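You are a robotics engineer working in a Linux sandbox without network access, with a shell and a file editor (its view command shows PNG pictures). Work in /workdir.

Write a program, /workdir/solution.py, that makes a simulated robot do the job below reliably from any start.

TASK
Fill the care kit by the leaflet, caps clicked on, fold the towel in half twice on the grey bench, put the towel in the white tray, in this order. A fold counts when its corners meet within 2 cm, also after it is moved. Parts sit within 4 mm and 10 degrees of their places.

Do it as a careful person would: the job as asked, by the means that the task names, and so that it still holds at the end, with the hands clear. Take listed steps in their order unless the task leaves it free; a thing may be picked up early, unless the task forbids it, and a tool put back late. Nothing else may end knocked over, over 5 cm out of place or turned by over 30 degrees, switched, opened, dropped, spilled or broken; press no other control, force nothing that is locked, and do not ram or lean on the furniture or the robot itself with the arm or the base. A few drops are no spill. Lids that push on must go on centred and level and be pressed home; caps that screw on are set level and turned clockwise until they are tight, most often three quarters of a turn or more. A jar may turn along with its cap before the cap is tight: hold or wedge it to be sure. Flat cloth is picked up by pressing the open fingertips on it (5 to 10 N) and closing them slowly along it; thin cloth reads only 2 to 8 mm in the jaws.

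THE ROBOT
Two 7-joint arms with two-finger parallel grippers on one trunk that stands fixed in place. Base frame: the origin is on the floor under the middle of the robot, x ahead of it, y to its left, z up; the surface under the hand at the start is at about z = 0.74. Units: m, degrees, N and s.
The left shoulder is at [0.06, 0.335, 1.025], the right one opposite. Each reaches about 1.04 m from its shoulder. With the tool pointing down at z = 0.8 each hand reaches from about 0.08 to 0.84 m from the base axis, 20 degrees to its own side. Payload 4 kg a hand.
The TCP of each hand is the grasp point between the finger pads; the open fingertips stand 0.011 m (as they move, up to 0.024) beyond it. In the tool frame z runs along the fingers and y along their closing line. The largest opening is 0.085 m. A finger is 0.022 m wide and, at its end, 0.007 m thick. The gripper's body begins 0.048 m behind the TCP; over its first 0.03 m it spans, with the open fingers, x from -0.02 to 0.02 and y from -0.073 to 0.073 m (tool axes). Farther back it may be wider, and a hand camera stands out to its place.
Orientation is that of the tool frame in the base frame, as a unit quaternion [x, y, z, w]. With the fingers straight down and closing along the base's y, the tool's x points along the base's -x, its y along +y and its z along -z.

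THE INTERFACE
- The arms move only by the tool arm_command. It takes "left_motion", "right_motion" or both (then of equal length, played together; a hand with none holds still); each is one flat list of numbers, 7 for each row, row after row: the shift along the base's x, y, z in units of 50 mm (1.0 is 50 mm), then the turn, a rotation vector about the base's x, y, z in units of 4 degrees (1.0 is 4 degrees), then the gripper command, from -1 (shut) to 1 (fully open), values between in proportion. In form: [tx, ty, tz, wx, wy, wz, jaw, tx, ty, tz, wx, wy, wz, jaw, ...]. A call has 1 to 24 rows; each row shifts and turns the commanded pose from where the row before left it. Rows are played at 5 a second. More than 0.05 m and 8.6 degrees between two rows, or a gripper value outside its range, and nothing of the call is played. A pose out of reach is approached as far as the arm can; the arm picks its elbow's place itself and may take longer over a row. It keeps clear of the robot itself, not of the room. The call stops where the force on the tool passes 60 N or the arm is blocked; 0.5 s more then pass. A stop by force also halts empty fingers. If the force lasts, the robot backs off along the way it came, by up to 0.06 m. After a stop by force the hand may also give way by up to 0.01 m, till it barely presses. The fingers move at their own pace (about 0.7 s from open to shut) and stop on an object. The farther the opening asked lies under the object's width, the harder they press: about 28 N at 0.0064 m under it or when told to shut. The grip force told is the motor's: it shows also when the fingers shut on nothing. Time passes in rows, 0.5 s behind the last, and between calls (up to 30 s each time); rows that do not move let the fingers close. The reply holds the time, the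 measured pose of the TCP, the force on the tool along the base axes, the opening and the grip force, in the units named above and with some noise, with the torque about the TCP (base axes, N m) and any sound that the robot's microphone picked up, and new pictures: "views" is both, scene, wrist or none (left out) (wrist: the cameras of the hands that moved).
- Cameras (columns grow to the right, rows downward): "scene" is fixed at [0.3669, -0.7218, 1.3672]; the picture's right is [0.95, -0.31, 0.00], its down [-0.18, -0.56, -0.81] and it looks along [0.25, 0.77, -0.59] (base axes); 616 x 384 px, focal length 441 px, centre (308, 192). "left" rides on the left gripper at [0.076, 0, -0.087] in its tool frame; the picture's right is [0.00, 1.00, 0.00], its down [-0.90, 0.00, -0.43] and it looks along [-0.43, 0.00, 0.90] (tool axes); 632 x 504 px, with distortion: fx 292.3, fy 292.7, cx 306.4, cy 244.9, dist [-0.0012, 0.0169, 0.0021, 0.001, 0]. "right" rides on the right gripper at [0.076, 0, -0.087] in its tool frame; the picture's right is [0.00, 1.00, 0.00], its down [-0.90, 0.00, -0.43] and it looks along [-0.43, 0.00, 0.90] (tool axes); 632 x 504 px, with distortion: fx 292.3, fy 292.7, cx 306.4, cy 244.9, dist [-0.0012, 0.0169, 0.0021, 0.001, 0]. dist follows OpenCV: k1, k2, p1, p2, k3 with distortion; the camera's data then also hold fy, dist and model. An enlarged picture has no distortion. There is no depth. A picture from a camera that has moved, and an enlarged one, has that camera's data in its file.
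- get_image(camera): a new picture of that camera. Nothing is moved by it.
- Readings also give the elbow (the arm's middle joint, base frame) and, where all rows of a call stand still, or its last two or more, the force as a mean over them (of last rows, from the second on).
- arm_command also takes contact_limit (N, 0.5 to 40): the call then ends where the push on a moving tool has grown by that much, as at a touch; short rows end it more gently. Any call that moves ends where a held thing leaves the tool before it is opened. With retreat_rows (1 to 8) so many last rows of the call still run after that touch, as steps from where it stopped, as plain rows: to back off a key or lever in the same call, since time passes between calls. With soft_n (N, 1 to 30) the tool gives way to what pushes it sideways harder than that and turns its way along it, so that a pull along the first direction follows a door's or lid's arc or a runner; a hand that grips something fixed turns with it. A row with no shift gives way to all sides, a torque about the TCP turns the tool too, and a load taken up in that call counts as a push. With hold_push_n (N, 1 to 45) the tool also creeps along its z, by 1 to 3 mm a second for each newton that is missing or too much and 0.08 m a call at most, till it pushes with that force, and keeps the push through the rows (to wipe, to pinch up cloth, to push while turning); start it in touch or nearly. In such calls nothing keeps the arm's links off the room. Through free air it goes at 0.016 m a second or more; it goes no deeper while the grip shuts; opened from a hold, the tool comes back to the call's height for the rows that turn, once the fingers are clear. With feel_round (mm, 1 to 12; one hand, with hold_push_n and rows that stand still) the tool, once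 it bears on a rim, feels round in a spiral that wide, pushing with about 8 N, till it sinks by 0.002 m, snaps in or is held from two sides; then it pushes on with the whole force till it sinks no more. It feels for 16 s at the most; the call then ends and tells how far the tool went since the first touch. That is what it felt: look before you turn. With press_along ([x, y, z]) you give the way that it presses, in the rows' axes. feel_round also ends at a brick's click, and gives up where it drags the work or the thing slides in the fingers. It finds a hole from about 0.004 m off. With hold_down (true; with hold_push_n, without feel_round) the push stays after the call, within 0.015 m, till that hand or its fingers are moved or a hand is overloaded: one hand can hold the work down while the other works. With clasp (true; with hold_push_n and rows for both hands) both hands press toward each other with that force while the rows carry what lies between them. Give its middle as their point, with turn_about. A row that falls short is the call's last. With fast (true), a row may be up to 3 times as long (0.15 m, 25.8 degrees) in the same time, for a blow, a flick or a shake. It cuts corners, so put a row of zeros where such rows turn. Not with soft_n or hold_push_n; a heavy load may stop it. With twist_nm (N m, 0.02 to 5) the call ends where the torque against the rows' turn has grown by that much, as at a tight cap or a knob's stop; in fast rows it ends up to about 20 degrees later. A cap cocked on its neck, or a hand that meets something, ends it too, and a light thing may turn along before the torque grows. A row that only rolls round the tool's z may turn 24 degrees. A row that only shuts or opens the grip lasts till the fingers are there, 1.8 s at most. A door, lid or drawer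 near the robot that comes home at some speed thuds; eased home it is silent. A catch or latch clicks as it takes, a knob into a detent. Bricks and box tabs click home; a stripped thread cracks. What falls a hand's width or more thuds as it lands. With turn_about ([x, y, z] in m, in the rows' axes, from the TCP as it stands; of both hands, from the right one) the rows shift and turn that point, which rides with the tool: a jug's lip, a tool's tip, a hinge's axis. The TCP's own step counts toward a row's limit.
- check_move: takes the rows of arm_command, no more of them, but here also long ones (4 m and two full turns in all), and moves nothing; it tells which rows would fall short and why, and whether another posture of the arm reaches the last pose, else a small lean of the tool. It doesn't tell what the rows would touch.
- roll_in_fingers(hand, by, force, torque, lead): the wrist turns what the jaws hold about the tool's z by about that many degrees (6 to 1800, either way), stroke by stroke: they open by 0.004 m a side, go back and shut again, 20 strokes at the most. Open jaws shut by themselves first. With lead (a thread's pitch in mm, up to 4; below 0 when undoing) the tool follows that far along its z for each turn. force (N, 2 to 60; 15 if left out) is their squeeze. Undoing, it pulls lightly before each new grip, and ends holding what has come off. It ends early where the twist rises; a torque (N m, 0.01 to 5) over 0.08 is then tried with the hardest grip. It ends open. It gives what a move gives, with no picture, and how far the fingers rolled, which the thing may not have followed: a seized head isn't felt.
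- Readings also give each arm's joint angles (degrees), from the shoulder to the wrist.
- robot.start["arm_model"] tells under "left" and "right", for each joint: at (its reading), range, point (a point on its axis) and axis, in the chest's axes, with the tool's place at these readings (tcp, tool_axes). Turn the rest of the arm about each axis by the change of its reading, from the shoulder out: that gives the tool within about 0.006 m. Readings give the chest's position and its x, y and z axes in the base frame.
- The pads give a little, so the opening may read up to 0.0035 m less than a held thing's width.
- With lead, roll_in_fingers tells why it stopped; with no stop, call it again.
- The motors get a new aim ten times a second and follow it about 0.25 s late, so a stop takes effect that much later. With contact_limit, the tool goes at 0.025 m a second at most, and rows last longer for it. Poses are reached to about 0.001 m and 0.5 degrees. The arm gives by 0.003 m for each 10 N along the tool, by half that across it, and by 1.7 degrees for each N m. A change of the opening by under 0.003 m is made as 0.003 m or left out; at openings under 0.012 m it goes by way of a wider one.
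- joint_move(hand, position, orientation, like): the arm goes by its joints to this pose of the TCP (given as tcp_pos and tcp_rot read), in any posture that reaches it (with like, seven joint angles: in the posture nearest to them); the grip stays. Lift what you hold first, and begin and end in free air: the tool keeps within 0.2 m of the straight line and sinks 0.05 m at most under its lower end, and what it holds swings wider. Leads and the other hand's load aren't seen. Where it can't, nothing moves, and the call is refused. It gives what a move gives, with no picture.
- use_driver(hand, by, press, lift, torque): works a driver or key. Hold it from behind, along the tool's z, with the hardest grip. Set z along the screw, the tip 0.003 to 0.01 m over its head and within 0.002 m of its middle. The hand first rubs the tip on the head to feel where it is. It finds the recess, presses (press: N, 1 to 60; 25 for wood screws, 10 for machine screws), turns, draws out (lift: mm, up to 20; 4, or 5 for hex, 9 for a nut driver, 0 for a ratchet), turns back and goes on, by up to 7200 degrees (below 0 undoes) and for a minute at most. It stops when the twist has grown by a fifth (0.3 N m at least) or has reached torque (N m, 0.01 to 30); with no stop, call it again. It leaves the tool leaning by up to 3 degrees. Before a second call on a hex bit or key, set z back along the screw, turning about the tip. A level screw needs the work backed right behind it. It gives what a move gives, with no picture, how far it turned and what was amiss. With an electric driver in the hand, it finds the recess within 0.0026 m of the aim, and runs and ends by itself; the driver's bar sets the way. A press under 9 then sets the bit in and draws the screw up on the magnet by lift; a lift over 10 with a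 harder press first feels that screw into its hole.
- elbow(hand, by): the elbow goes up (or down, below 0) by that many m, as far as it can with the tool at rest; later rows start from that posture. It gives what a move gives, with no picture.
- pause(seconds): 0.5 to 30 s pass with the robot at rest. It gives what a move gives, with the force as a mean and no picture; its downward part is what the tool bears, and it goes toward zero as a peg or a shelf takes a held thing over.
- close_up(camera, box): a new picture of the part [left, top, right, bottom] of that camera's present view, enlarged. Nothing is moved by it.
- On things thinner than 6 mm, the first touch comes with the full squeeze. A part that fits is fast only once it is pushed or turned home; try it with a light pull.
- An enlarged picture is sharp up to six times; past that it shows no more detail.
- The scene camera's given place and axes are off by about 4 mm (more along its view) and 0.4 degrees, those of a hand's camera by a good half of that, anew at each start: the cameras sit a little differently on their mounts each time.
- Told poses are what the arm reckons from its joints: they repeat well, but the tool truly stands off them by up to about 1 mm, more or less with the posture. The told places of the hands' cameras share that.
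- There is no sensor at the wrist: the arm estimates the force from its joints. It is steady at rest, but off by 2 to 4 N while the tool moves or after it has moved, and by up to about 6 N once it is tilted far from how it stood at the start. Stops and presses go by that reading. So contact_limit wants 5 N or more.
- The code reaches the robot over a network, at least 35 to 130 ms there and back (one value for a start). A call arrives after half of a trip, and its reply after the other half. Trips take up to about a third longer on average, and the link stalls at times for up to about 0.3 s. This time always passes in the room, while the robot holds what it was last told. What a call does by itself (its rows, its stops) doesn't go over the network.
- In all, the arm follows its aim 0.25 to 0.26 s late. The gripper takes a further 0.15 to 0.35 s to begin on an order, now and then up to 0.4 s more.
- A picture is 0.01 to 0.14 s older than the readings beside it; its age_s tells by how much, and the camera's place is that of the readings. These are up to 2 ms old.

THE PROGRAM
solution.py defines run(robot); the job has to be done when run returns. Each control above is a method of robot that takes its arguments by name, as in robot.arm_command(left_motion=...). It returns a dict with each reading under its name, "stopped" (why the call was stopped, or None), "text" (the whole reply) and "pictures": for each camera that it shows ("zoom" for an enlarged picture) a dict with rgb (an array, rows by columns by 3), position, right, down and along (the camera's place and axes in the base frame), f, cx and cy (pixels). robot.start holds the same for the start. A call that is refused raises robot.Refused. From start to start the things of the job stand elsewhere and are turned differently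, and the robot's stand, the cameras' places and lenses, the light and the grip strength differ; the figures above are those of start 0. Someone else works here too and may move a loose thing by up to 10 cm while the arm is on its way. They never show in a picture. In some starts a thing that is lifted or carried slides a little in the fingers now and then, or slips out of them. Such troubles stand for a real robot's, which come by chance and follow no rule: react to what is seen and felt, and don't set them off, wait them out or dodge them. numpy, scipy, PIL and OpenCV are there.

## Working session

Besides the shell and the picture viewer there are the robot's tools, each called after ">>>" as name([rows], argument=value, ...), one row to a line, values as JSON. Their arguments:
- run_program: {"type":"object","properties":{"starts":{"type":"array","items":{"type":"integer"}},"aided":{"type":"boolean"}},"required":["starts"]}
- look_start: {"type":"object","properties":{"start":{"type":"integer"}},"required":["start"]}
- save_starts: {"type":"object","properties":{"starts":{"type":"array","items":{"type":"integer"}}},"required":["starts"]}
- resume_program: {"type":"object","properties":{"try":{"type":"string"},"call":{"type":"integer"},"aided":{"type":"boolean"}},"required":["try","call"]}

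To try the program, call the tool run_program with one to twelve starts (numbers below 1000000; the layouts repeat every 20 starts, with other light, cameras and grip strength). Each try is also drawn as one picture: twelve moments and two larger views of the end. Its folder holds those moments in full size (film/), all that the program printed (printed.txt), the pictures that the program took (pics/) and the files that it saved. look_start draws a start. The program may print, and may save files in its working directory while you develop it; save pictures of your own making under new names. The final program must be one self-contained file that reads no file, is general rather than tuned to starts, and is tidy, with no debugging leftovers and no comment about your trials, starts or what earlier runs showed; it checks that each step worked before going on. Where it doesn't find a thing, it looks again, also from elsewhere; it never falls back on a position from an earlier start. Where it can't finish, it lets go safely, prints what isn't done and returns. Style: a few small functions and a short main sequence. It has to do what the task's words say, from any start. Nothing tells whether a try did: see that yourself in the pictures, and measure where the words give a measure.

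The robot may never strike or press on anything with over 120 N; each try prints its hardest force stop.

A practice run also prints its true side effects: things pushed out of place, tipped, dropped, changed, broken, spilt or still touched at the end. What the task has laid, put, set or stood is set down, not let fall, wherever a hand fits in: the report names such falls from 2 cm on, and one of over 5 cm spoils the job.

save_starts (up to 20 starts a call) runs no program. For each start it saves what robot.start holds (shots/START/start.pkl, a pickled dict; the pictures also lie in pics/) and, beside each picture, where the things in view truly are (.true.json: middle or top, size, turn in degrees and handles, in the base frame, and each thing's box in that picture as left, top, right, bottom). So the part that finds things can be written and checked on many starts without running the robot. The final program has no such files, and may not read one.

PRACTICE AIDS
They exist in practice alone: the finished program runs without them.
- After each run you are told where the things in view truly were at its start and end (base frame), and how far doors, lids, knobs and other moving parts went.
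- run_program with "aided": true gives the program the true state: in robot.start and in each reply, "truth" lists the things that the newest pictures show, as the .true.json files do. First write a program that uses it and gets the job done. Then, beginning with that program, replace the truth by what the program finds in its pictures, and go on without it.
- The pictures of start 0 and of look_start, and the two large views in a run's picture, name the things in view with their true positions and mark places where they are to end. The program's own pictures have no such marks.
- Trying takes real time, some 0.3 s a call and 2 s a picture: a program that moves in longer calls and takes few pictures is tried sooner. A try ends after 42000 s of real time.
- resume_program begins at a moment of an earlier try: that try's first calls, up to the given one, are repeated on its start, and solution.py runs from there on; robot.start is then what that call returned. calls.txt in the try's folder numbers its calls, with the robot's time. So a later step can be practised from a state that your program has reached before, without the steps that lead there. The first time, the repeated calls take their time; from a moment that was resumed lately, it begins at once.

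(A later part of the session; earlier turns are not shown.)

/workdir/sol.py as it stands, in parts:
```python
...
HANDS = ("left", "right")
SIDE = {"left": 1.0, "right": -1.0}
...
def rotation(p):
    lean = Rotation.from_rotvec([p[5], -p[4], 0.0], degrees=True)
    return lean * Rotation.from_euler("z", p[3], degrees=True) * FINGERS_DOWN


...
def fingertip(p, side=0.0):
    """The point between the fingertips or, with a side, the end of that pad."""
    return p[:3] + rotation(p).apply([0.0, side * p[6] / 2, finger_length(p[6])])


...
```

```bash
cd /workdir; cat src/b_kit.py
```

```text
# ---------------------------------------------------------------- the kit

FLOOR_Z = BENCH_Z + 0.004
RIM_Z = BENCH_Z + 0.022
TRAY_HALF = np.array([0.100, 0.155])
FOAM_EDGE = 0.0422
INSIDE = TRAY_HALF - 0.0025
HOLE_Z = FLOOR_Z + 0.002
POCKET = np.array([0.0, (FOAM_EDGE - INSIDE[1]) / 2])
CLEAR_Z = FLOOR_Z + 0.108
HOVER_Z = CLEAR_Z + 0.025
JAW_PLAY = 0.014
HUES = {"red": 2, "orange": 28, "yellow": 50, "green": 124, "blue": -141, "purple": -87}


class Part:
    """A round part. Its shape is a list of rings (height, radius, colour up to the next ring), in mm.
    It goes into the foam hole at hole, in the tray's frame, or onto the part named by onto."""

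    def __init__(self, name, shape, grip, hole=None, onto=None, seat=0.0):
        self.name, self.onto = name, onto
        self.rings = np.array([ring[:2] for ring in shape]) / 1000
        self.colours = [ring[2] for ring in shape]
        self.mark = next(colour for colour in self.colours if colour in HUES)
        self.height = self.rings[-1, 0]
        self.grip, self.seat = grip / 1000, seat / 1000
        self.width = 2 * self.radius(self.grip)
        self.hole = None if hole is None else np.array(hole) / 1000

    def radius(self, above):
        """The largest radius from a height upward."""
        z, r = self.rings.T
        return max(np.interp(above, z, r), r[z >= above].max(initial=0.0)) if above < self.height else 0.0


def cap_shape(radius, height, colour):
    return [(0, radius, colour), (height - 1.3, radius, colour), (height, radius - 1.3, colour)]


PARTS = [
    Part("mist bottle", [(0, 15, "white"), (20, 15, "blue"), (46, 15, "white"), (50, 15, "white"), (55, 9.3, "white"),
                         (63, 9, "white"), (64, 6, "white"), (74, 5.6, "white")], 27, hole=(-64, 124.2)),
    Part("blower", [(0, 17.5, "black"), (20, 17.5, "black"), (30, 20.7, "black"), (40, 21, "black"), (50, 18.5, "black"),
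                    (58, 12.5, "black"), (63, 6, "red"), (92, 2, "red")], 30, hole=(0, 123.7)),
    Part("dropper", [(0, 11.5, "white"), (20, 11.5, "green"), (38, 11.5, "white"), (40, 11.5, "white"), (44, 6.5, "white"),
                     (50, 6.3, "white"), (53, 3.2, "white"), (60, 1.7, "white")], 22, hole=(64, 123.8)),
    Part("swab tube", [(0, 13, "yellow"), (24, 13, "yellow"), (52, 13, "white"), (62, 13, "white")], 32, hole=(64, 70.3)),
    Part("brush", [(0, 10, "purple"), (34, 10, "purple"), (36, 7.7, "white"), (42.5, 7.5, "white"), (43, 5.7, "black"),
                   (51, 6.4, "black"), (58, 4.2, "black")], 21, hole=(0, 68.3)),
    Part("grease pot", [(0, 16, "white"), (16, 16, "orange"), (25, 16, "white"), (27, 16, "white"), (28, 13.5, "white"),
                        (34, 13.3, "white")], 19, hole=(-64, 70.4)),
    Part("purple cap", cap_shape(10, 26, "purple"), 8, onto="brush", seat=36),
    Part("orange lid", cap_shape(16.5, 11, "orange"), 2.5, onto="grease pot", seat=28),
    Part("green cap", cap_shape(9, 20, "green"), 5, onto="dropper", seat=44),
    Part("blue cap", cap_shape(12, 24, "blue"), 7, onto="mist bottle", seat=54),
]
PART = {part.name: part for part in PARTS}


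def foam_template(yaw, cell):
    """The foam with its holes and a margin round it, as a plan."""
    middle = (FOAM_EDGE + INSIDE[1]) / 2
    xy = to_frame(np.array([0.0, 0.0, yaw]), Plan((0, 0), 0.13, cell, 0.0).points)
    beyond = (np.abs(xy) - [INSIDE[0], INSIDE[1] - middle]).max(axis=-1)
    image = np.where(beyond < 0, 1.0, -1.0) * (beyond < 0.018)
    for part in PARTS:
        if part.hole is not None:
            image[np.linalg.norm(xy - part.hole + [0.0, middle], axis=-1) < part.rings[0, 1]] = 0.0
    return image.astype(np.float32), middle


def tray_edges(tray, camera):
    """The steps from dark to light at the rim and the foam."""
    xs, ys = np.linspace(-0.085, 0.085, 30), np.linspace(-0.14, 0.14, 50)
    foam_z = FLOOR_Z if to_frame(tray, camera)[1] < FOAM_EDGE else RIM_Z
    return ([(side * INSIDE[0], y, RIM_Z, side, 0) for side in (-1, 1) for y in ys]
            + [(x, side * INSIDE[1], RIM_Z, 0, side) for side in (-1, 1) for x in xs]
            + [(x, FOAM_EDGE, foam_z, 0, -1) for x in xs])


def find_tray(picture):
    """The tray's (x, y, yaw) from its foam and rim, or None."""
    plan = Plan((0.55, -0.2), 0.7, 0.004, RIM_Z)
    rgb = balanced(picture, blur=1.5)
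    foam = (np.abs(np.log(rgb[..., 2] / rgb[..., 0]) - 0.17) < 0.13) & (np.abs(rgb[..., 1] - 0.48) < 0.27)
    foam = plan.draw(picture, foam.astype(np.float32) - 0.4) * in_view(picture, project(picture, plan.points))
    guesses = []
    for yaw in range(0, 180, 4):
        template, middle = foam_template(yaw, plan.cell)
        fit = cv2.matchTemplate(foam, template / np.abs(template).sum(), cv2.TM_CCORR)
        index = np.array(np.unravel_index(fit.argmax(), fit.shape)) + len(template) // 2
        guesses += [(fit.max(), (*plan.place(index) - middle * heading(y + 90), y)) for y in (yaw, yaw + 180)]
    fits = [fit_edges(tray_edges, [picture], np.array(tray), np.zeros(6), 0.012) for _, tray in sorted(guesses)[-4:]]
    tray, _, share = max(fits, key=lambda fit: fit[2])
    return tray if share > 0.6 else None


def colour_maps(picture):
    """For each colour's name, how much each pixel looks like it, from 0 to 1."""
    rgb = np.log(balanced(picture, blur=0.6))
    warm, lime = rgb[..., 0] - rgb[..., 1:].mean(axis=-1), 0.866 * (rgb[..., 1] - rgb[..., 2])
    hue = np.degrees(np.arctan2(lime, warm))
    vivid = np.clip((np.hypot(warm, lime) - 0.15) / 0.1, 0, 1)
    dark = np.clip((-0.75 - rgb.max(axis=-1)) / 0.3, 0, 1)
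    maps = {name: vivid * np.exp(-(wrap(hue - own) / 18) ** 4) for name, own in HUES.items()}
    return dict(maps, black=dark, white=(1 - vivid) * (1 - dark))


def likeness(part, picture, feet):
    """For each foot place, how well the part's colours fit there (up to 1), and whether it is in view."""
    if "maps" not in picture:
        picture["maps"] = colour_maps(picture)
    maps = picture["maps"]
    sight = picture["position"] - feet - part.height / 2 * UP
    sight /= np.linalg.norm(sight, axis=1, keepdims=True)
    facing = np.arctan2(sight[:, 1], sight[:, 0])[:, None]

    def seen(colour, z, r, angles):
        turn = facing + np.radians(angles)
        points = feet[:, None] + np.stack([r * np.cos(turn), r * np.sin(turn), np.full(turn.shape, z)], axis=-1)
        return sample(maps[colour], project(picture, points)).mean(axis=1)

    sums = {colour: np.zeros((2, len(feet))) for colour in part.colours}
    rings = np.vstack([part.rings, [part.height, 0.0]])
    for colour, low, high in zip(part.colours, rings, rings[1:]):
        area = np.maximum((high - low)[0] * np.linalg.norm(sight[:, :2], axis=1) - (high - low)[1] * sight[:, 2], 0.0)
        for share in (0.25, 0.75):
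            sums[colour] += [area * seen(colour, *(low + share * (high - low)), [-50, -20, 20, 50]), area]
    score = np.prod([(0.1 + 0.9 * total / (area + 1e-5)) ** (0.5 if colour == "white" else 1)
                     for colour, (total, area) in sums.items()], axis=0)
    z = part.rings[part.colours.index(part.mark), 0]
    around = seen(part.mark, z, part.radius(z) + 0.005, [-90, -45, 0, 45, 90]) * 0.7
    around += seen(part.mark, part.height, part.radius(z) + 0.005, [-135, 135, 180]) * 0.3
    return score * (1 - around), in_view(picture, project(picture, feet + part.height / 2 * UP))


def edge_field(image, soft):
    """Edges as vectors of doubled direction, so that their polarity does not count."""
    image = cv2.GaussianBlur(image.astype(np.float32), (0, 0), 1.5)
    gy, gx = np.gradient(image, axis=(0, 1))
    field = np.stack([(gx * gx - gy * gy).sum(axis=-1), (2 * gx * gy).sum(axis=-1)], axis=-1)
    size = np.sqrt(np.linalg.norm(field, axis=-1, keepdims=True))
    return field / (size * (size + soft) + 1e-9)


def fit_part(part, picture, foot, axes=((1, 0, 0), (0, 1, 0)), reach=0.006):
    """The foot's place, shifted along two axes till the part's outline lies on the picture's edges,
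    and how strong those edges are (up to 1)."""
    turn = np.radians(np.arange(0, 360, 7.5))
    hidden = RIM_Z - HOLE_Z if foot[2] == HOLE_Z else 0.0
    rings = np.array([at_height(r * np.stack([np.cos(turn), np.sin(turn)], axis=1), max(z, hidden)) for z, r in part.rings])
    middle = part.height * 0.6 * UP
    pixel = np.linalg.norm(foot + middle - picture["position"]) / picture["f"] / 3
    for margin in (int(reach / pixel), 5):
        circles = project(picture, foot + rings)
        corner = np.floor(circles.min(axis=(0, 1))) - 4
        size = np.minimum(3 * (np.ceil(circles.max(axis=(0, 1))) + 4 - corner), 900).astype(int)
        drawing = np.zeros((size[1], size[0], 8), np.float32)
        for k, colour in enumerate(part.colours):
            hull = cv2.convexHull(np.round(((circles[k:k + 2].reshape(-1, 2) - corner) * 3 - 0.5) * 16).astype(np.int32))
            drawing[cv2.fillConvexPoly(np.zeros(size[::-1], np.uint8), hull, 1, shift=4) > 0] = np.eye(8)[part.colours.index(colour)]
        template = edge_field(drawing, 1.0)
        grid = (np.moveaxis(np.indices(size + 2 * margin), 0, -1).transpose(1, 0, 2) - margin + 0.5) / 3 + corner
        fit = cv2.matchTemplate(edge_field(sample(np.sqrt(picture["rgb"].astype(np.float32)), grid), 0.25), template, cv2.TM_CCORR)
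        peak = np.array(np.unravel_index(fit.argmax(), fit.shape))
        near = np.linalg.norm(np.moveaxis(np.indices(fit.shape), 0, -1) - peak, axis=-1) < 4
        shift = (np.array(ndimage.center_of_mass(near * np.maximum(fit - 0.85 * fit.max(), 1e-9)))[::-1] - margin) / 3
        slopes = (project(picture, foot + middle + 0.001 * np.array(axes)) - project(picture, foot + middle)) / 0.001
        foot = foot + np.linalg.solve(slopes.T, shift) @ np.array(axes)
    return foot, fit.max() / np.linalg.norm(template, axis=-1).sum()


def find_part(part, pictures, tray, others):
    """Where the part stands in or round the tray, clear of the other parts' feet, or None."""
    feet = Plan(tray[:2], 0.29, 0.003, BENCH_Z).points.reshape(-1, 3)
    within = to_frame(tray, feet)
    feet[:, 2] = np.select([(np.abs(within) > TRAY_HALF).any(axis=1), within[:, 1] < FOAM_EDGE], [BENCH_Z, FLOOR_Z], RIM_Z)
    if part.hole is not None:
        feet[np.linalg.norm(within - part.hole, axis=1) < 0.004, 2] = HOLE_Z
    for foot in others:
        feet = feet[np.linalg.norm(feet[:, :2] - foot[:2], axis=1) > part.width / 2 + 0.008]
    scores, seen = np.transpose([np.hstack([likeness(part, picture, some) for some in np.array_split(feet, 3)])
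                                 for picture in pictures], (1, 0, 2))
    score = np.sort(scores * seen, axis=0)[-2:].mean(axis=0)
    found = []
    for _ in range(3):
        k = score.argmax()
        fits = [fit_part(part, picture, feet[k]) for picture, visible in zip(pictures, seen[:, k]) if visible]
        if fits:
            foot, edges = max(fits, key=lambda fit: fit[1])
            found.append((score[k] * edges ** 2, foot))
        score[np.linalg.norm(feet - feet[k], axis=1) < 0.015] = 0.0
    worth, foot = max(found, key=lambda f: f[0], default=(0.0, None))
    print("  found", part.name, [round(float(f[0]), 3) for f in found])
    return foot if worth > 0.03 else None


def see_part(part, picture, foot, **options):
    """The foot's exact place if the part stands about there, else None."""
    foot, edges = fit_part(part, picture, foot, **options)
    like, visible = likeness(part, picture, foot[None])
    print("  see", part.name, round(float(edges), 2), round(float(like[0]), 2))
    return foot if edges > 0.25 and like[0] > 0.15 else None


def grip_pose(part, foot, yaw, tilt):
    """The pose that grips a standing part, with the hand tilted toward its camera by tilt degrees."""
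    p = pose(foot, yaw, tilt * heading(yaw), part.width + JAW_PLAY)
    low_corner = 0.011 * abs(np.sin(np.radians(tilt)))
    return changed(p, (part.grip + low_corner) * UP - finger_length(part.width) * rotation(p).apply(UP))


def hand_gaps(xy, grip, opening, posts):
    """For each box of a hand turned as in grip: how far above the fingertips it begins, and its level
    distance to each post (x, y, top, radius) when the fingertips stand at xy."""
    half, axes = opening / 2, np.array([-heading(grip[3]), heading(grip[3] + 90)])
    slope = np.sin(np.radians(-grip[4:6] @ axes[0]))
    d = (posts[:, :2] - xy[..., None, :2]) @ axes.T
    for rise, out, *size in ((0.0, 0.0, 0.011, half + 0.008), (0.022, 0.0, 0.014, half + 0.018), (0.036, 0.0, 0.02, half + 0.031),
                             (0.06, 0.0, 0.02, 0.068), (0.078, 0.0, 0.05, 0.068), (0.078, 0.06, 0.05, 0.068)):
        beyond = np.abs(d - [out + (rise + 0.01) * slope, 0.0]) - size
        yield rise - out * slope - (size[0] - 0.011) * abs(slope), np.linalg.norm(np.maximum(beyond, 0.0), axis=-1) - posts[:, 3]


def low_route(part, hand, grip, source, target, posts):
    """Places for a held part's foot that lead from over source, where the hand's pose is grip,
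    to over target as low as the posts allow."""
    plan = Plan((source + target) / 2, np.linalg.norm(source - target) / 2 + 0.03, 0.005, source[2])
    reach = np.linalg.norm(plan.points[..., None, :2] - posts[:, :2], axis=-1) - posts[:, 3] - part.radius(0.0)
    needed = np.max([np.where(gap < 0.009, posts[:, 2] - rise - part.grip, RIM_Z).max(axis=-1, initial=RIM_Z)
                     for rise, gap in [(-part.grip, reach), *hand_gaps(plan.points, grip, part.width, posts)]], axis=0) + 0.006
    length = stretch(hand, grip, at_height(plan.points, needed) - source)
    awkward = (length < ARM_FOLDED) | (length > ARM_REACH)
    corners = plan.points[::2, ::2].reshape(-1, 3)[:, :2]
    heights, costs = [], 0.0
    for end in (source, target):
        cells = tuple(np.moveaxis(np.round(plan.index(np.linspace(end[:2], corners, 50))).astype(int), -1, 0))
        heights.append(needed[cells].max(axis=0))
        costs += (np.linalg.norm(corners - end[:2], axis=1) + 0.02) * (heights[-1] - FLOOR_Z) + awkward[cells].sum(axis=0)
    k = np.argmin(costs)
    return [at_height(xy, z[k]) for xy, z in zip((source, corners[k], corners[k], target), np.repeat(heights, 2, axis=0))]


class Kit:
    """Fills the kit with the right hand."""

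    def __init__(self, arms):
        self.arms, self.hand = arms, "right"
        self.tray = None
        self.loose = {}
        self.placed = {}
        self.grip, self.offset = None, np.zeros(3)
        self.skews = itertools.cycle([0, 20, -20])

    def go(self, *poses, **options):
        return self.arms.go(self.hand, *[within_reach(self.hand, p) for p in poses], **options)

    def look(self, *poses, **options):
        """Move, and return the hand's picture from there."""
        self.go(*poses, rest=1, views="wrist", **options)
        return self.arms.seen(self.hand)

    def rise(self, z):
        here = self.arms.pose[self.hand]
        if here[2] < z - 0.01:
            self.go(changed(here, z=min(here[2] + 0.04, z)), changed(here, z=z), step=0.03)

    def views_round(self, tray, distance):
        """Pictures of a place from three sides, then of both ends of the tray from low down."""
        hand, opening = self.hand, self.arms.pose[self.hand][6]
        yaws = easy_yaw(hand, tray) + np.array([-95, 0, 95]) + next(self.skews)
        if self.arms.pose[hand][3] > yaws[1]:
            yaws = yaws[::-1]
        poses = [view_pose(hand, at_height(from_frame(tray, [0.0, y]), RIM_Z), distance, yaw, lean, 16, opening)
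                 for yaw, y, lean in zip(yaws, (0.0, -0.04, 0.0), (-10, -4, -10))]
        poses += [pose(at_height(from_frame(tray, [0.0, y]), HOVER_Z + distance - 0.3), yaw, opening=opening)
                  for yaw, y in ((yaws[2], -0.1), (yaws[2], 0.1), (yaws[1], 0.1))]
        self.rise(CLEAR_Z + 0.1)
        for p in poses:
            self.look(p, step=0.05)
            yield self.arms.reply["pictures"][hand]

    def survey_tray(self):
        """Find the tray, and measure it and the camera's mounting in pictures from all round it."""
        pictures = list(self.arms.reply.get("pictures", {}).values())[::-1]
        searches = [np.array([x, y, 0.0]) for x, y in ((0.5, -0.3), (0.45, 0.0), (0.45, -0.55))]
        for _ in range(6):
            found = next((tray for tray in map(find_tray, pictures) if tray is not None), None)
            guess = self.tray if found is None else found
            if guess is None and not searches:
                break
            pictures = list(self.views_round(searches.pop(0), 0.42) if guess is None else self.views_round(guess, 0.32))
            self.tray = None
            if guess is not None:
                tray, mount, share = fit_edges(tray_edges, pictures, guess, self.arms.mount[self.hand], 0.012)
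                print("survey", tray.round(4).tolist(), (mount * 1000).round(1), round(share, 2))
                if share > 0.7:
                    self.tray, self.arms.mount[self.hand] = tray, mount
                    return [remounted(picture, mount) for picture in pictures]
        raise Failed("the tray was not found")

    def survey(self):
        """Find the tray and every part that is not yet in its place."""
        pictures = self.survey_tray()
        self.loose = {}
        for part in sorted(PARTS, key=lambda p: (p.name != "orange lid", p.onto is not None)):
            if part.name not in self.placed:
                foot = find_part(part, pictures, self.tray, self.feet().values())
                if foot is not None:
                    self.loose[part.name] = foot

    def feet(self):
        return dict(self.loose, **{name: at_height(from_frame(self.tray, p), p[2]) for name, p in self.placed.items()})

    def place_of(self, part):
        if part.onto:
            return self.feet()[part.onto] + part.seat * UP
        return at_height(from_frame(self.tray, part.hole), HOLE_Z)

    def follow_tray(self, picture):
        """Measure the tray anew. False if it is no longer where it was."""
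        tray, _, share = fit_edges(tray_edges, [picture], self.tray, np.zeros(6), 0.005)
        print("  tray", ((tray - self.tray) * [1000, 1000, 1]).round(1), round(share, 2))
        if share > 0.5:
            self.tray = tray
        return share > 0.5

    def posts(self, *without):
        """The parts as upright posts: x, y, top and radius."""
        return np.array([(*foot[:2], foot[2] + z, PART[name].radius(z - 0.005))
                         for name, foot in self.feet().items() if name not in without
                         for z in np.arange(PART[name].height, 0.0, -0.005)]).reshape(-1, 4)

    def choose_grip(self, part, source, target):
        """The yaw and tilt that reach both places and keep the hand clearest of the walls and the other parts."""
        wall = [(x, y) for x in np.linspace(-1, 1, 41) for y in (-1, 1, FOAM_EDGE / INSIDE[1])]
        wall += [(x, y) for x in (-1, 1) for y in np.linspace(-1, 1, 61)]
        posts = np.vstack([self.posts(part.name, part.onto), [(*xy, RIM_Z - 0.003, 0.0) for xy in from_frame(self.tray, wall * INSIDE)]])
        way = np.linspace(0.0, target - source, 6)
        way = np.vstack([way, way + 0.08 * UP])
        choices = []
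        for yaw in easy_yaw(self.hand, source) + np.arange(-120, 121, 4.0):
            for tilt in sorted(range(-21, 22, 3), key=abs):
                grip = grip_pose(part, source, yaw, tilt)
                length = stretch(self.hand, grip, way)
                strain = max(ARM_FOLDED + 0.006 - length.min(), length.max() + 0.004 - ARM_REACH, 0.0)
                if strain == 0.0:
                    break
            gap = min(gap[posts[:, 2] > foot[2] + part.grip + rise - 0.003].min(initial=0.012)
                      for foot in (source, target) for rise, gap in hand_gaps(foot, grip, grip[6], posts))
            choices.append((gap - 10 * strain - 3e-4 * abs(tilt) - 1e-5 * abs(yaw - self.arms.pose[self.hand][3]), yaw, tilt))
        print("  grip", np.round(max(choices), 4).tolist())
        return max(choices)[1:]

    def holds(self, part):
        return abs(self.arms.width(self.hand) - part.width) < 0.004

    def holding(self, foot):
        """The pose that has the held part's foot at a place."""
        return np.r_[foot - rotation(self.grip).apply(self.offset), self.grip[3:]]

    def pick(self, part):
        """Look at the part from above and again between the fingers, then grip it. Returns its place."""
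        foot = self.loose[part.name]
        turn = self.choose_grip(part, foot, self.place_of(part))
        self.rise(HOVER_Z)
        foot = see_part(part, self.look(changed(grip_pose(part, foot, *turn), z=HOVER_Z), step=0.05), foot)
        if foot is None:
            return None
        grip = grip_pose(part, foot, *turn)
        self.go(changed(grip, 0.05 * UP), step=0.03)
        picture = self.look(grip, step=0.01, contact_limit=10)
        foot = None if self.arms.reply["stopped"] else see_part(part, picture, foot, reach=0.004)
        if foot is None:
            return None
        self.grip = changed(grip, opening=part.width - 0.007)
        self.go(self.grip)
        self.offset = rotation(grip).inv().apply(foot - self.arms.position(self.hand)) * [1, 0, 1]
        return foot if self.holds(part) else None

    def carry(self, part, source, target):
        """Take the held part from over one place to over another. Returns the picture from there."""
        route = low_route(part, self.hand, self.holding(source), source, target, self.posts(part.name))
        print("  route", [round(float(p[2] - FLOOR_Z), 3) for p in route[1:3]])
        return self.look(*map(self.holding, route), step=0.02)

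    def aim(self, part, picture):
        """Where the held part's foot has to go, by the picture from just over its place; None if
        the part is askew in the fingers or the place is not there."""
        turn = rotation(self.arms.pose[self.hand])
        held = self.arms.position(self.hand) + turn.apply(self.offset)
        seen = see_part(part, picture, held, axes=(turn.apply([0, 1, 0]), UP), reach=0.01)
        if seen is None or not self.follow_tray(picture):
            return None
        target = self.place_of(part)
        if part.onto:
            base = see_part(PART[part.onto], picture, self.feet()[part.onto], reach=0.003)
            target = target if base is None else base + part.seat * UP
        print("  aim", (turn.inv().apply([seen - held, target - self.place_of(part)]) * 1000).round(1).tolist())
        self.note(part, target - seen)
        return target - (seen - held) * [1, 1, seen[2] < held[2] - 0.003]

    def note(self, part, shift):
        pass

    def lower(self, goal, force, step=0.004):
        """Go down to a touch. Returns how far above the goal that was."""
        self.go(changed(goal, -0.006 * UP), step=step, contact_limit=force)
        return self.arms.position(self.hand)[2] - goal[2]

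    def snapped(self):
        return "snap" in self.arms.reply["text"]

    def put(self, part, target):
        """Lower the held part into its hole or onto its neck. Returns whether it went home."""
        goal = self.holding(target)
        self.go(changed(goal, z=self.arms.pose[self.hand][2]))
        above = self.lower(goal, 7)
        print("  above", round(above, 4))
        if above > 0.006:
            self.go(self.arms.pose[self.hand], rest=2, hold_push_n=8, feel_round=4, press_along=[0.0, 0.0, -1.0])
            self.arms.sync(self.hand)
            print("  felt")
        if part.onto and not self.snapped():
            self.lower(changed(self.arms.pose[self.hand], z=goal[2] - 0.008), 15, 0.002)
        return self.snapped() or not part.onto

    def release(self, part):
        """Let go and go up. Returns the picture from there."""
        self.go(changed(self.arms.pose[self.hand], opening=part.width + JAW_PLAY))
        here = self.arms.pose[self.hand]
        return self.look(changed(here, 0.04 * UP), changed(here, z=HOVER_Z), step=0.03)

    def press(self, part):
        """Press a cap home with the shut fingertips. Returns whether it clicked."""
        top = within_reach(self.hand, pose(self.place_of(part) + (part.height + finger_length(0.0)) * UP, self.grip[3], opening=0.0))
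        top[:2] -= finger_length(0.0) * rotation(top).apply(UP)[:2]
        self.go(changed(top, z=HOVER_Z), rest=1)
        self.go(changed(top, 0.015 * UP), step=0.02)
        for force in (30, 40):
            self.lower(changed(top, -0.025 * UP), force, 0.003)
            if self.snapped():
                break
        clicked = self.snapped()
        self.rise(HOVER_Z)
        return clicked

    def fit(self, part):
        """One try at bringing a part to its place, checked by eye."""
        source = self.pick(part)
        if source is None:
            self.release(part)
            return False
        picture = self.carry(part, source, self.place_of(part))
        target = self.aim(part, picture) if self.holds(part) else None
        if target is None:
            if self.holds(part):
                self.carry(part, self.place_of(part), source)
                self.lower(self.holding(source), 7)
            self.release(part)
            return False
        del self.loose[part.name]
        home = self.put(part, target)
        picture = self.release(part)
        self.follow_tray(picture)
        foot = see_part(part, picture, self.place_of(part))
        if foot is None or np.linalg.norm(foot - self.place_of(part)) > 0.004 or not (home or self.press(part)):
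            return False
        self.placed[part.name] = np.r_[to_frame(self.tray, foot), foot[2]]
        return True

    def fill(self):
        self.survey()
        for part in PARTS:
            for _ in range(4):
                print(part.name)
                if part.name in self.loose and self.fit(part):
                    break
                self.survey()
            else:
                raise Failed(f"the {part.name} is not in its place")
```

```bash
cd /workdir; cat fake.py; cat t20.py
```

```text
"""Kinematic stand-in for smoke tests: python3 fake.py START"""
import sys,os,pickle,json,runpy,numpy as np,copy
from scipy.spatial.transform import Rotation as R
class Fake:
    class Refused(Exception): pass
    def __init__(s,n):
        s.start=pickle.load(open(f'/workdir/shots/{n}/start.pkl','rb'))
        s.start['truth']=[t for c in('scene','left','right') for t in json.load(open(f'/workdir/shots/{n}/pics/000_{c}.true.json'))['things']]
        s.r={k:v for k,v in s.start.items() if k!='arm_model'}; s.r['stopped']=None; s.n=0
    def arm_command(s,**k):
        r=dict(s.r); s.n+=1
        for h in('left','right'):
            if h+'_motion' not in k: continue
            rows=np.array(k[h+'_motion']).reshape(-1,7); assert 1<=len(rows)<=24
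            lim=3 if k.get('fast') else 1
            p=np.array(r[h+'_tcp_pos']); q=R.from_quat(r[h+'_tcp_rot'])
            for w in rows:
                assert np.linalg.norm(w[:3])<=lim*1.0001 and np.linalg.norm(w[3:6])*4<=lim*8.6 and abs(w[6])<=1,w
                p=p+w[:3]*.05; q=R.from_rotvec(w[3:6]*4,degrees=True)*q
            r[h+'_tcp_pos']=p.round(4).tolist(); r[h+'_tcp_rot']=q.as_quat().tolist(); r[h+'_gripper_width']=max((w[6]+1)/2*.085,.0016)
        r['t']+=len(rows)*.2+.5; s.r=r; return r
    def check_move(s,**k):
        for h in('left','right'):
            if h+'_motion' in k: assert len(k[h+'_motion'])<=24*7
        return {'text':'every row is in reach'}
    def joint_move(s,hand,position,orientation,like):
        s.r=dict(s.r); s.r[hand+'_tcp_pos']=position; s.r[hand+'_tcp_rot']=orientation; return s.r
    def pause(s,seconds): return s.r
    def elbow(s,**k): return s.r
    def get_image(s,camera): return {'pictures':{camera:s.start['pictures'][camera]},'truth':s.start['truth'],'text':''}
    def close_up(s,camera,box): return {'pictures':{'zoom':s.start['pictures'][camera]},'truth':s.start['truth'],'text':''}
if __name__=='__main__':
    n=int(sys.argv[1]); os.makedirs(f'/tmp/fake_start{n}',exist_ok=True); os.chdir(f'/tmp/fake_start{n}')
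    f=Fake(n); runpy.run_path('/workdir/solution.py')['run'](f); print('calls',f.n,'t',f.r['t'])
"""outermost() on arc views"""
import sys,glob,pickle
from sol import *
import dev
for k in (0,1):
  for a in sys.argv[1:]:
    r,ss=a.split('_')
    for s in ss.split(','):
        fs=sorted(glob.glob(f'runs/{r}_start{s}/snap_*_arc.pkl'))
        d=pickle.load(open(fs[k],'rb')); c=d['corners']; low=c[np.argsort(c[:,2])[:2]]; out=[]; P=[]
        bx,by=dev.BENCH[int(s)%20]; front,left=bx-0.396,by+0.6425
        for h in HANDS:
            p=d['wide'][h]; t=low[(low[:,1]*SIDE[h]).argmax()]
            plan=Plan(t[:2],0.16,0.001,0.743); on=(plan.points[...,0]>front+0.003)&(plan.points[...,1]<left-0.003)
            pts=outline(plan,plan.draw(p,warmth(p))>np.where(on,0.45,0.85))[0]
            try: q,gap=outermost(pts,Corner(h,t[:2]+[0.02,0],0.),0.09 if k==0 else 0.045)
            except Spoilt: out.append('none'); continue
            out.append(f'{h[0]} {((q-t[:2])*1000).round().astype(int).tolist()} z{t[2]*1000-740:.0f} gap{gap*1000:.0f}'); P.append(q)
        print(k,s,*out,f'dist {np.linalg.norm(P[0]-P[-1]):.3f} true {np.linalg.norm(low[0]-low[1]):.3f}')
```

```bash
cd /workdir; cat > t21.py <<'E'
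import sys,glob,pickle,re
from sol import *
for f in sorted(glob.glob('runs/04[57]_start*')):
    fs=sorted(glob.glob(f+'/snap_*.pkl'))
    for a,b in zip(fs,fs[1:]):
        if a.endswith('drawn.pkl') and b.endswith('arc.pkl'):
            d=pickle.load(open(a,'rb')); e=pickle.load(open(b,'rb')); out=[]
            for dd in (d,e):
                c=dd['corners']; low=c[np.argsort(c[:,2])[:2]]; 
                for h in HANDS:
                    t=low[(low[:,1]*SIDE[h]).argmax()]; out.append(((t-fingertip(d['pose'][h]))[:2]*1000).round().astype(int).tolist())
            c=d['corners']; q=[]
            for h in HANDS:
                p=d['pose'][h]; k=c[np.linalg.norm(c-fingertip(p),axis=1).argmin()]; q.append((rotation(p).inv().apply(k-fingertip(p))*1000).round().astype(int).tolist())
            print(f[5:],out,q,round(np.linalg.norm(fingertip(d['pose']['left'])-fingertip(d['pose']['right'])),3))
E
python3 t21.py; grep -h -E "^span|off \[" runs/047_start{60,68,63,71}/log.txt | head -30; cat pe.py; cat tl2.py; cat z2.py
```

```text
045_start40 [[-241, 10], [-240, -29], [-226, 11], [-224, -26]] [[-24, -3, -15], [-24, 1, -23]] 0.248
045_start41 [[-252, -11], [-234, -46], [-247, -11], [-221, -44]] [[-20, 0, -7], [-26, -6, -23]] 0.252
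045_start42 [[-239, 4], [-236, -30], [-225, 4], [-221, -29]] [[-25, -4, -16], [-23, 1, -24]] 0.248
045_start43 [[-225, -2], [-218, -39], [-216, -2], [-206, -38]] [[-24, -1, -20], [-24, 2, -23]] 0.244
045_start53 [[-212, -7], [-197, -33], [-193, -8], [-198, -33]] [[-23, 1, -27], [-18, 29, 0]] 0.26
045_start57 [[-218, -4], [-203, -34], [-193, -4], [-188, -35]] [[-24, 6, -22], [-42, 7, 0]] 0.26
045_start67 [[-232, 24], [-236, -27], [-223, 23], [-229, -27]] [[-20, 0, -26], [-32, -3, -21]] 0.244
047_start60 [[-238, 11], [-240, -24], [-223, 12], [-234, -23]] [[-25, 3, -18], [-24, 2, -22]] 0.252
047_start63 [[-225, 0], [-237, -34], [-210, 0], [-233, -33]] [[-21, -1, -21], [-25, 3, -19]] 0.249
047_start68 [[-242, 7], [-230, -40], [-224, 7], [-220, -39]] [[-14, 0, -31], [-23, -9, -19]] 0.243
span 0.148
    right off [-26.0, 4.0, -21.0]
    left off [-25.0, -4.0, -19.0]
span 0.252
span 0.152
    right off [-29.0, -1.0, -19.0]
    left off [-17.0, -1.0, -32.0]
span 0.243
span 0.128
    right off [-25.0, 4.0, -20.0]
    left off [-25.0, -2.0, -19.0]
span 0.249
span 0.155
span 0.134
    right off [-29.0, -2.0, -22.0]
"""pair errors at the stages"""
import sys,glob,pickle,numpy as np,itertools
for d in sorted(glob.glob(f'runs/{sys.argv[1]}_start*')):
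    out=[]; k=0
    for f in sorted(glob.glob(d+'/snap_*.pkl')):
        tag=f.split('_')[-1][:-4]
        if tag not in('off','landed','over','passed','laid','offered'): continue
        c=pickle.load(open(f,'rb'))['corners']*1000
        if tag=='landed': k=1
        if tag=='over': k=2
        if k==1:
            i=np.argsort(c[:,1]); a=lambda p:(lambda q:(c[q[1]]-c[q[0]]).round().astype(int).tolist())(sorted(p,key=lambda j:c[j,2]))
            out.append(f"{tag} L{a(i[2:])} R{a(i[:2])}")
        elif k==2:
            m=max(np.linalg.norm(a-b) for a,b in itertools.combinations(c,2)); m2=max(np.linalg.norm((a-b)[:2]) for a,b in itertools.combinations(c,2))
            out.append(f"{tag} {m:.0f}/{m2:.0f}")
    print(d.split('_')[-1],' | '.join(out).replace(', ',','))
import sys,re,glob,ast,numpy as np
run=sys.argv[1]; pat=re.compile(sys.argv[2]); starts=sys.argv[3:]
for d in sorted(glob.glob(f'runs/{run}_start*')):
    if starts and d.split('start')[-1] not in starts: continue
    L=open(d+'/log.txt').read().split('\n'); print('==',d.split('_')[-1])
    on=False
    for i,l in enumerate(L):
        if l.startswith('KIT'): on=True
        if not on or not pat.search(l): continue
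        m=re.match(r'(.*?)\s+t([\d.]+) real',l)
        if m:
            w=re.findall(r' w([\d.]+)',l); c=L[i+1].strip(); 
            try:
                c=ast.literal_eval(c[:c.index(']]')+2]); c=' '.join(f'{x},{y},{z}' for x,y,z in c)
            except Exception: c=''
            print(f' {m[1]} t{float(m[2]):.0f} w{w[0]}/{w[1]} {c}')
        else: print(' '+l.strip()[:170])
"""z2.py ncols width  RUN_start:tag:cam[:w] ...  (tag may be regex; cam scene/left/right; w = wide picture)"""
import sys,glob,pickle,re,numpy as np,cv2
from sol import project
cols,W=int(sys.argv[1]),int(sys.argv[2]); tiles=[]
for a in sys.argv[3:]:
    run,tag,cams,*w=a.split(':')
    r,ss=run.split('_')
    for s in ss.split(','):
      for f in sorted(glob.glob(f'runs/{r}_start{s}/snap_*.pkl')):
        name=f.split('snap_')[-1][:-4]
        if not re.fullmatch(r'(\d+_)?('+tag+')(_\\w+)?',name): continue
        d=pickle.load(open(f,'rb'))
        for cam in cams.split(','):
            p=d['wide' if w else 'zoom'].get(cam)
            if p is None: continue
            im=p['rgb'][:,:,::-1].copy(); k=W/im.shape[1]; im=cv2.resize(im,(W,int(W*0.8)),interpolation=cv2.INTER_AREA); ky=im.shape[0]/p['rgb'].shape[0]
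            for j,(u,v) in enumerate(project(p,d['corners'])):
                if abs(u)<5000 and abs(v)<5000: cv2.circle(im,(int(u*k),int(v*ky)),2,[(0,0,255),(0,255,0),(255,0,0),(255,0,255)][j],-1)
            cv2.putText(im,f'{s} {name} {cam[0]}',(3,12),0,0.42,(0,0,0),3); cv2.putText(im,f'{s} {name} {cam[0]}',(3,12),0,0.42,(255,255,255),1)
            tiles.append(im)
while len(tiles)%cols: tiles.append(tiles[0]*0)
cv2.imwrite('viz/a.png',np.vstack([np.hstack(tiles[i:i+cols]) for i in range(0,len(tiles),cols)]))
print(len(tiles))
```

```bash
cd /workdir; python3 pe.py 045; python3 pe.py 047
```

```text
start40 landed L[0,-2,22] R[6,2,20] | off L[-12,-5,3] R[0,-3,1] | over 37/22 | off 19/15 | offered 27/27 | passed 14/10 | laid 14/13 | off 23/18
start41 landed L[4,-3,16] R[3,8,18] | off L[-11,-19,3] R[1,-1,1] | over 40/25 | off 24/16 | offered 26/25 | passed 19/9 | laid 19/16 | off 24/18
start42 landed L[2,0,23] R[4,-2,21] | off L[-10,-7,13] R[-2,9,0] | over 39/26 | off 29/21 | offered 23/21 | passed 276/120 | laid 94/90 | off 102/102
start43 landed L[0,-1,24] R[6,-1,19] | off L[-5,-3,13] R[1,1,2] | over 43/29 | off 24/17 | offered 22/19 | passed 10/2 | laid 9/8 | off 23/18
start45 
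start48 
start50 
start53 landed L[-8,2,28] R[-6,-2,1] | off L[-25,1,7] R[6,0,0] | over 43/34 | off 34/32 | offered 58/49 | passed 60/54
start57 landed L[4,-8,31] R[-8,7,0] | off L[-1,3,7] R[-9,7,0] | over 40/28 | off 27/22 | offered 36/33 | passed 23/19 | laid 24/24 | off 28/27
start58 
start67 landed L[1,-7,29] R[3,14,33] | off L[-10,-7,3] R[-3,1,9] | over 49/30 | off 27/23 | offered 30/29 | passed 20/16
start72 
start60 landed L[22,-7,27] R[43,14,26] | off L[22,-2,9] R[39,5,2] | over 46/38 | off 38/38 | offered 307/75 | passed 337/111 | laid 228/226 | off 236/230
start61 
start62 
start63 landed L[-3,-3,25] R[19,3,18] | off L[-13,3,16] R[-17,6,7] | over 42/34 | off 28/21 | offered 48/48 | passed 292/112 | laid 131/129 | off 145/145
start65 
start66 
start68 landed L[19,-1,28] R[4,11,20] | off L[4,6,3] R[0,5,3] | over 22/16 | off 15/14 | offered 278/119 | passed 296/139 | laid 230/214 | off 231/223
start70 
start71 
start73 
start79 
start87 
```

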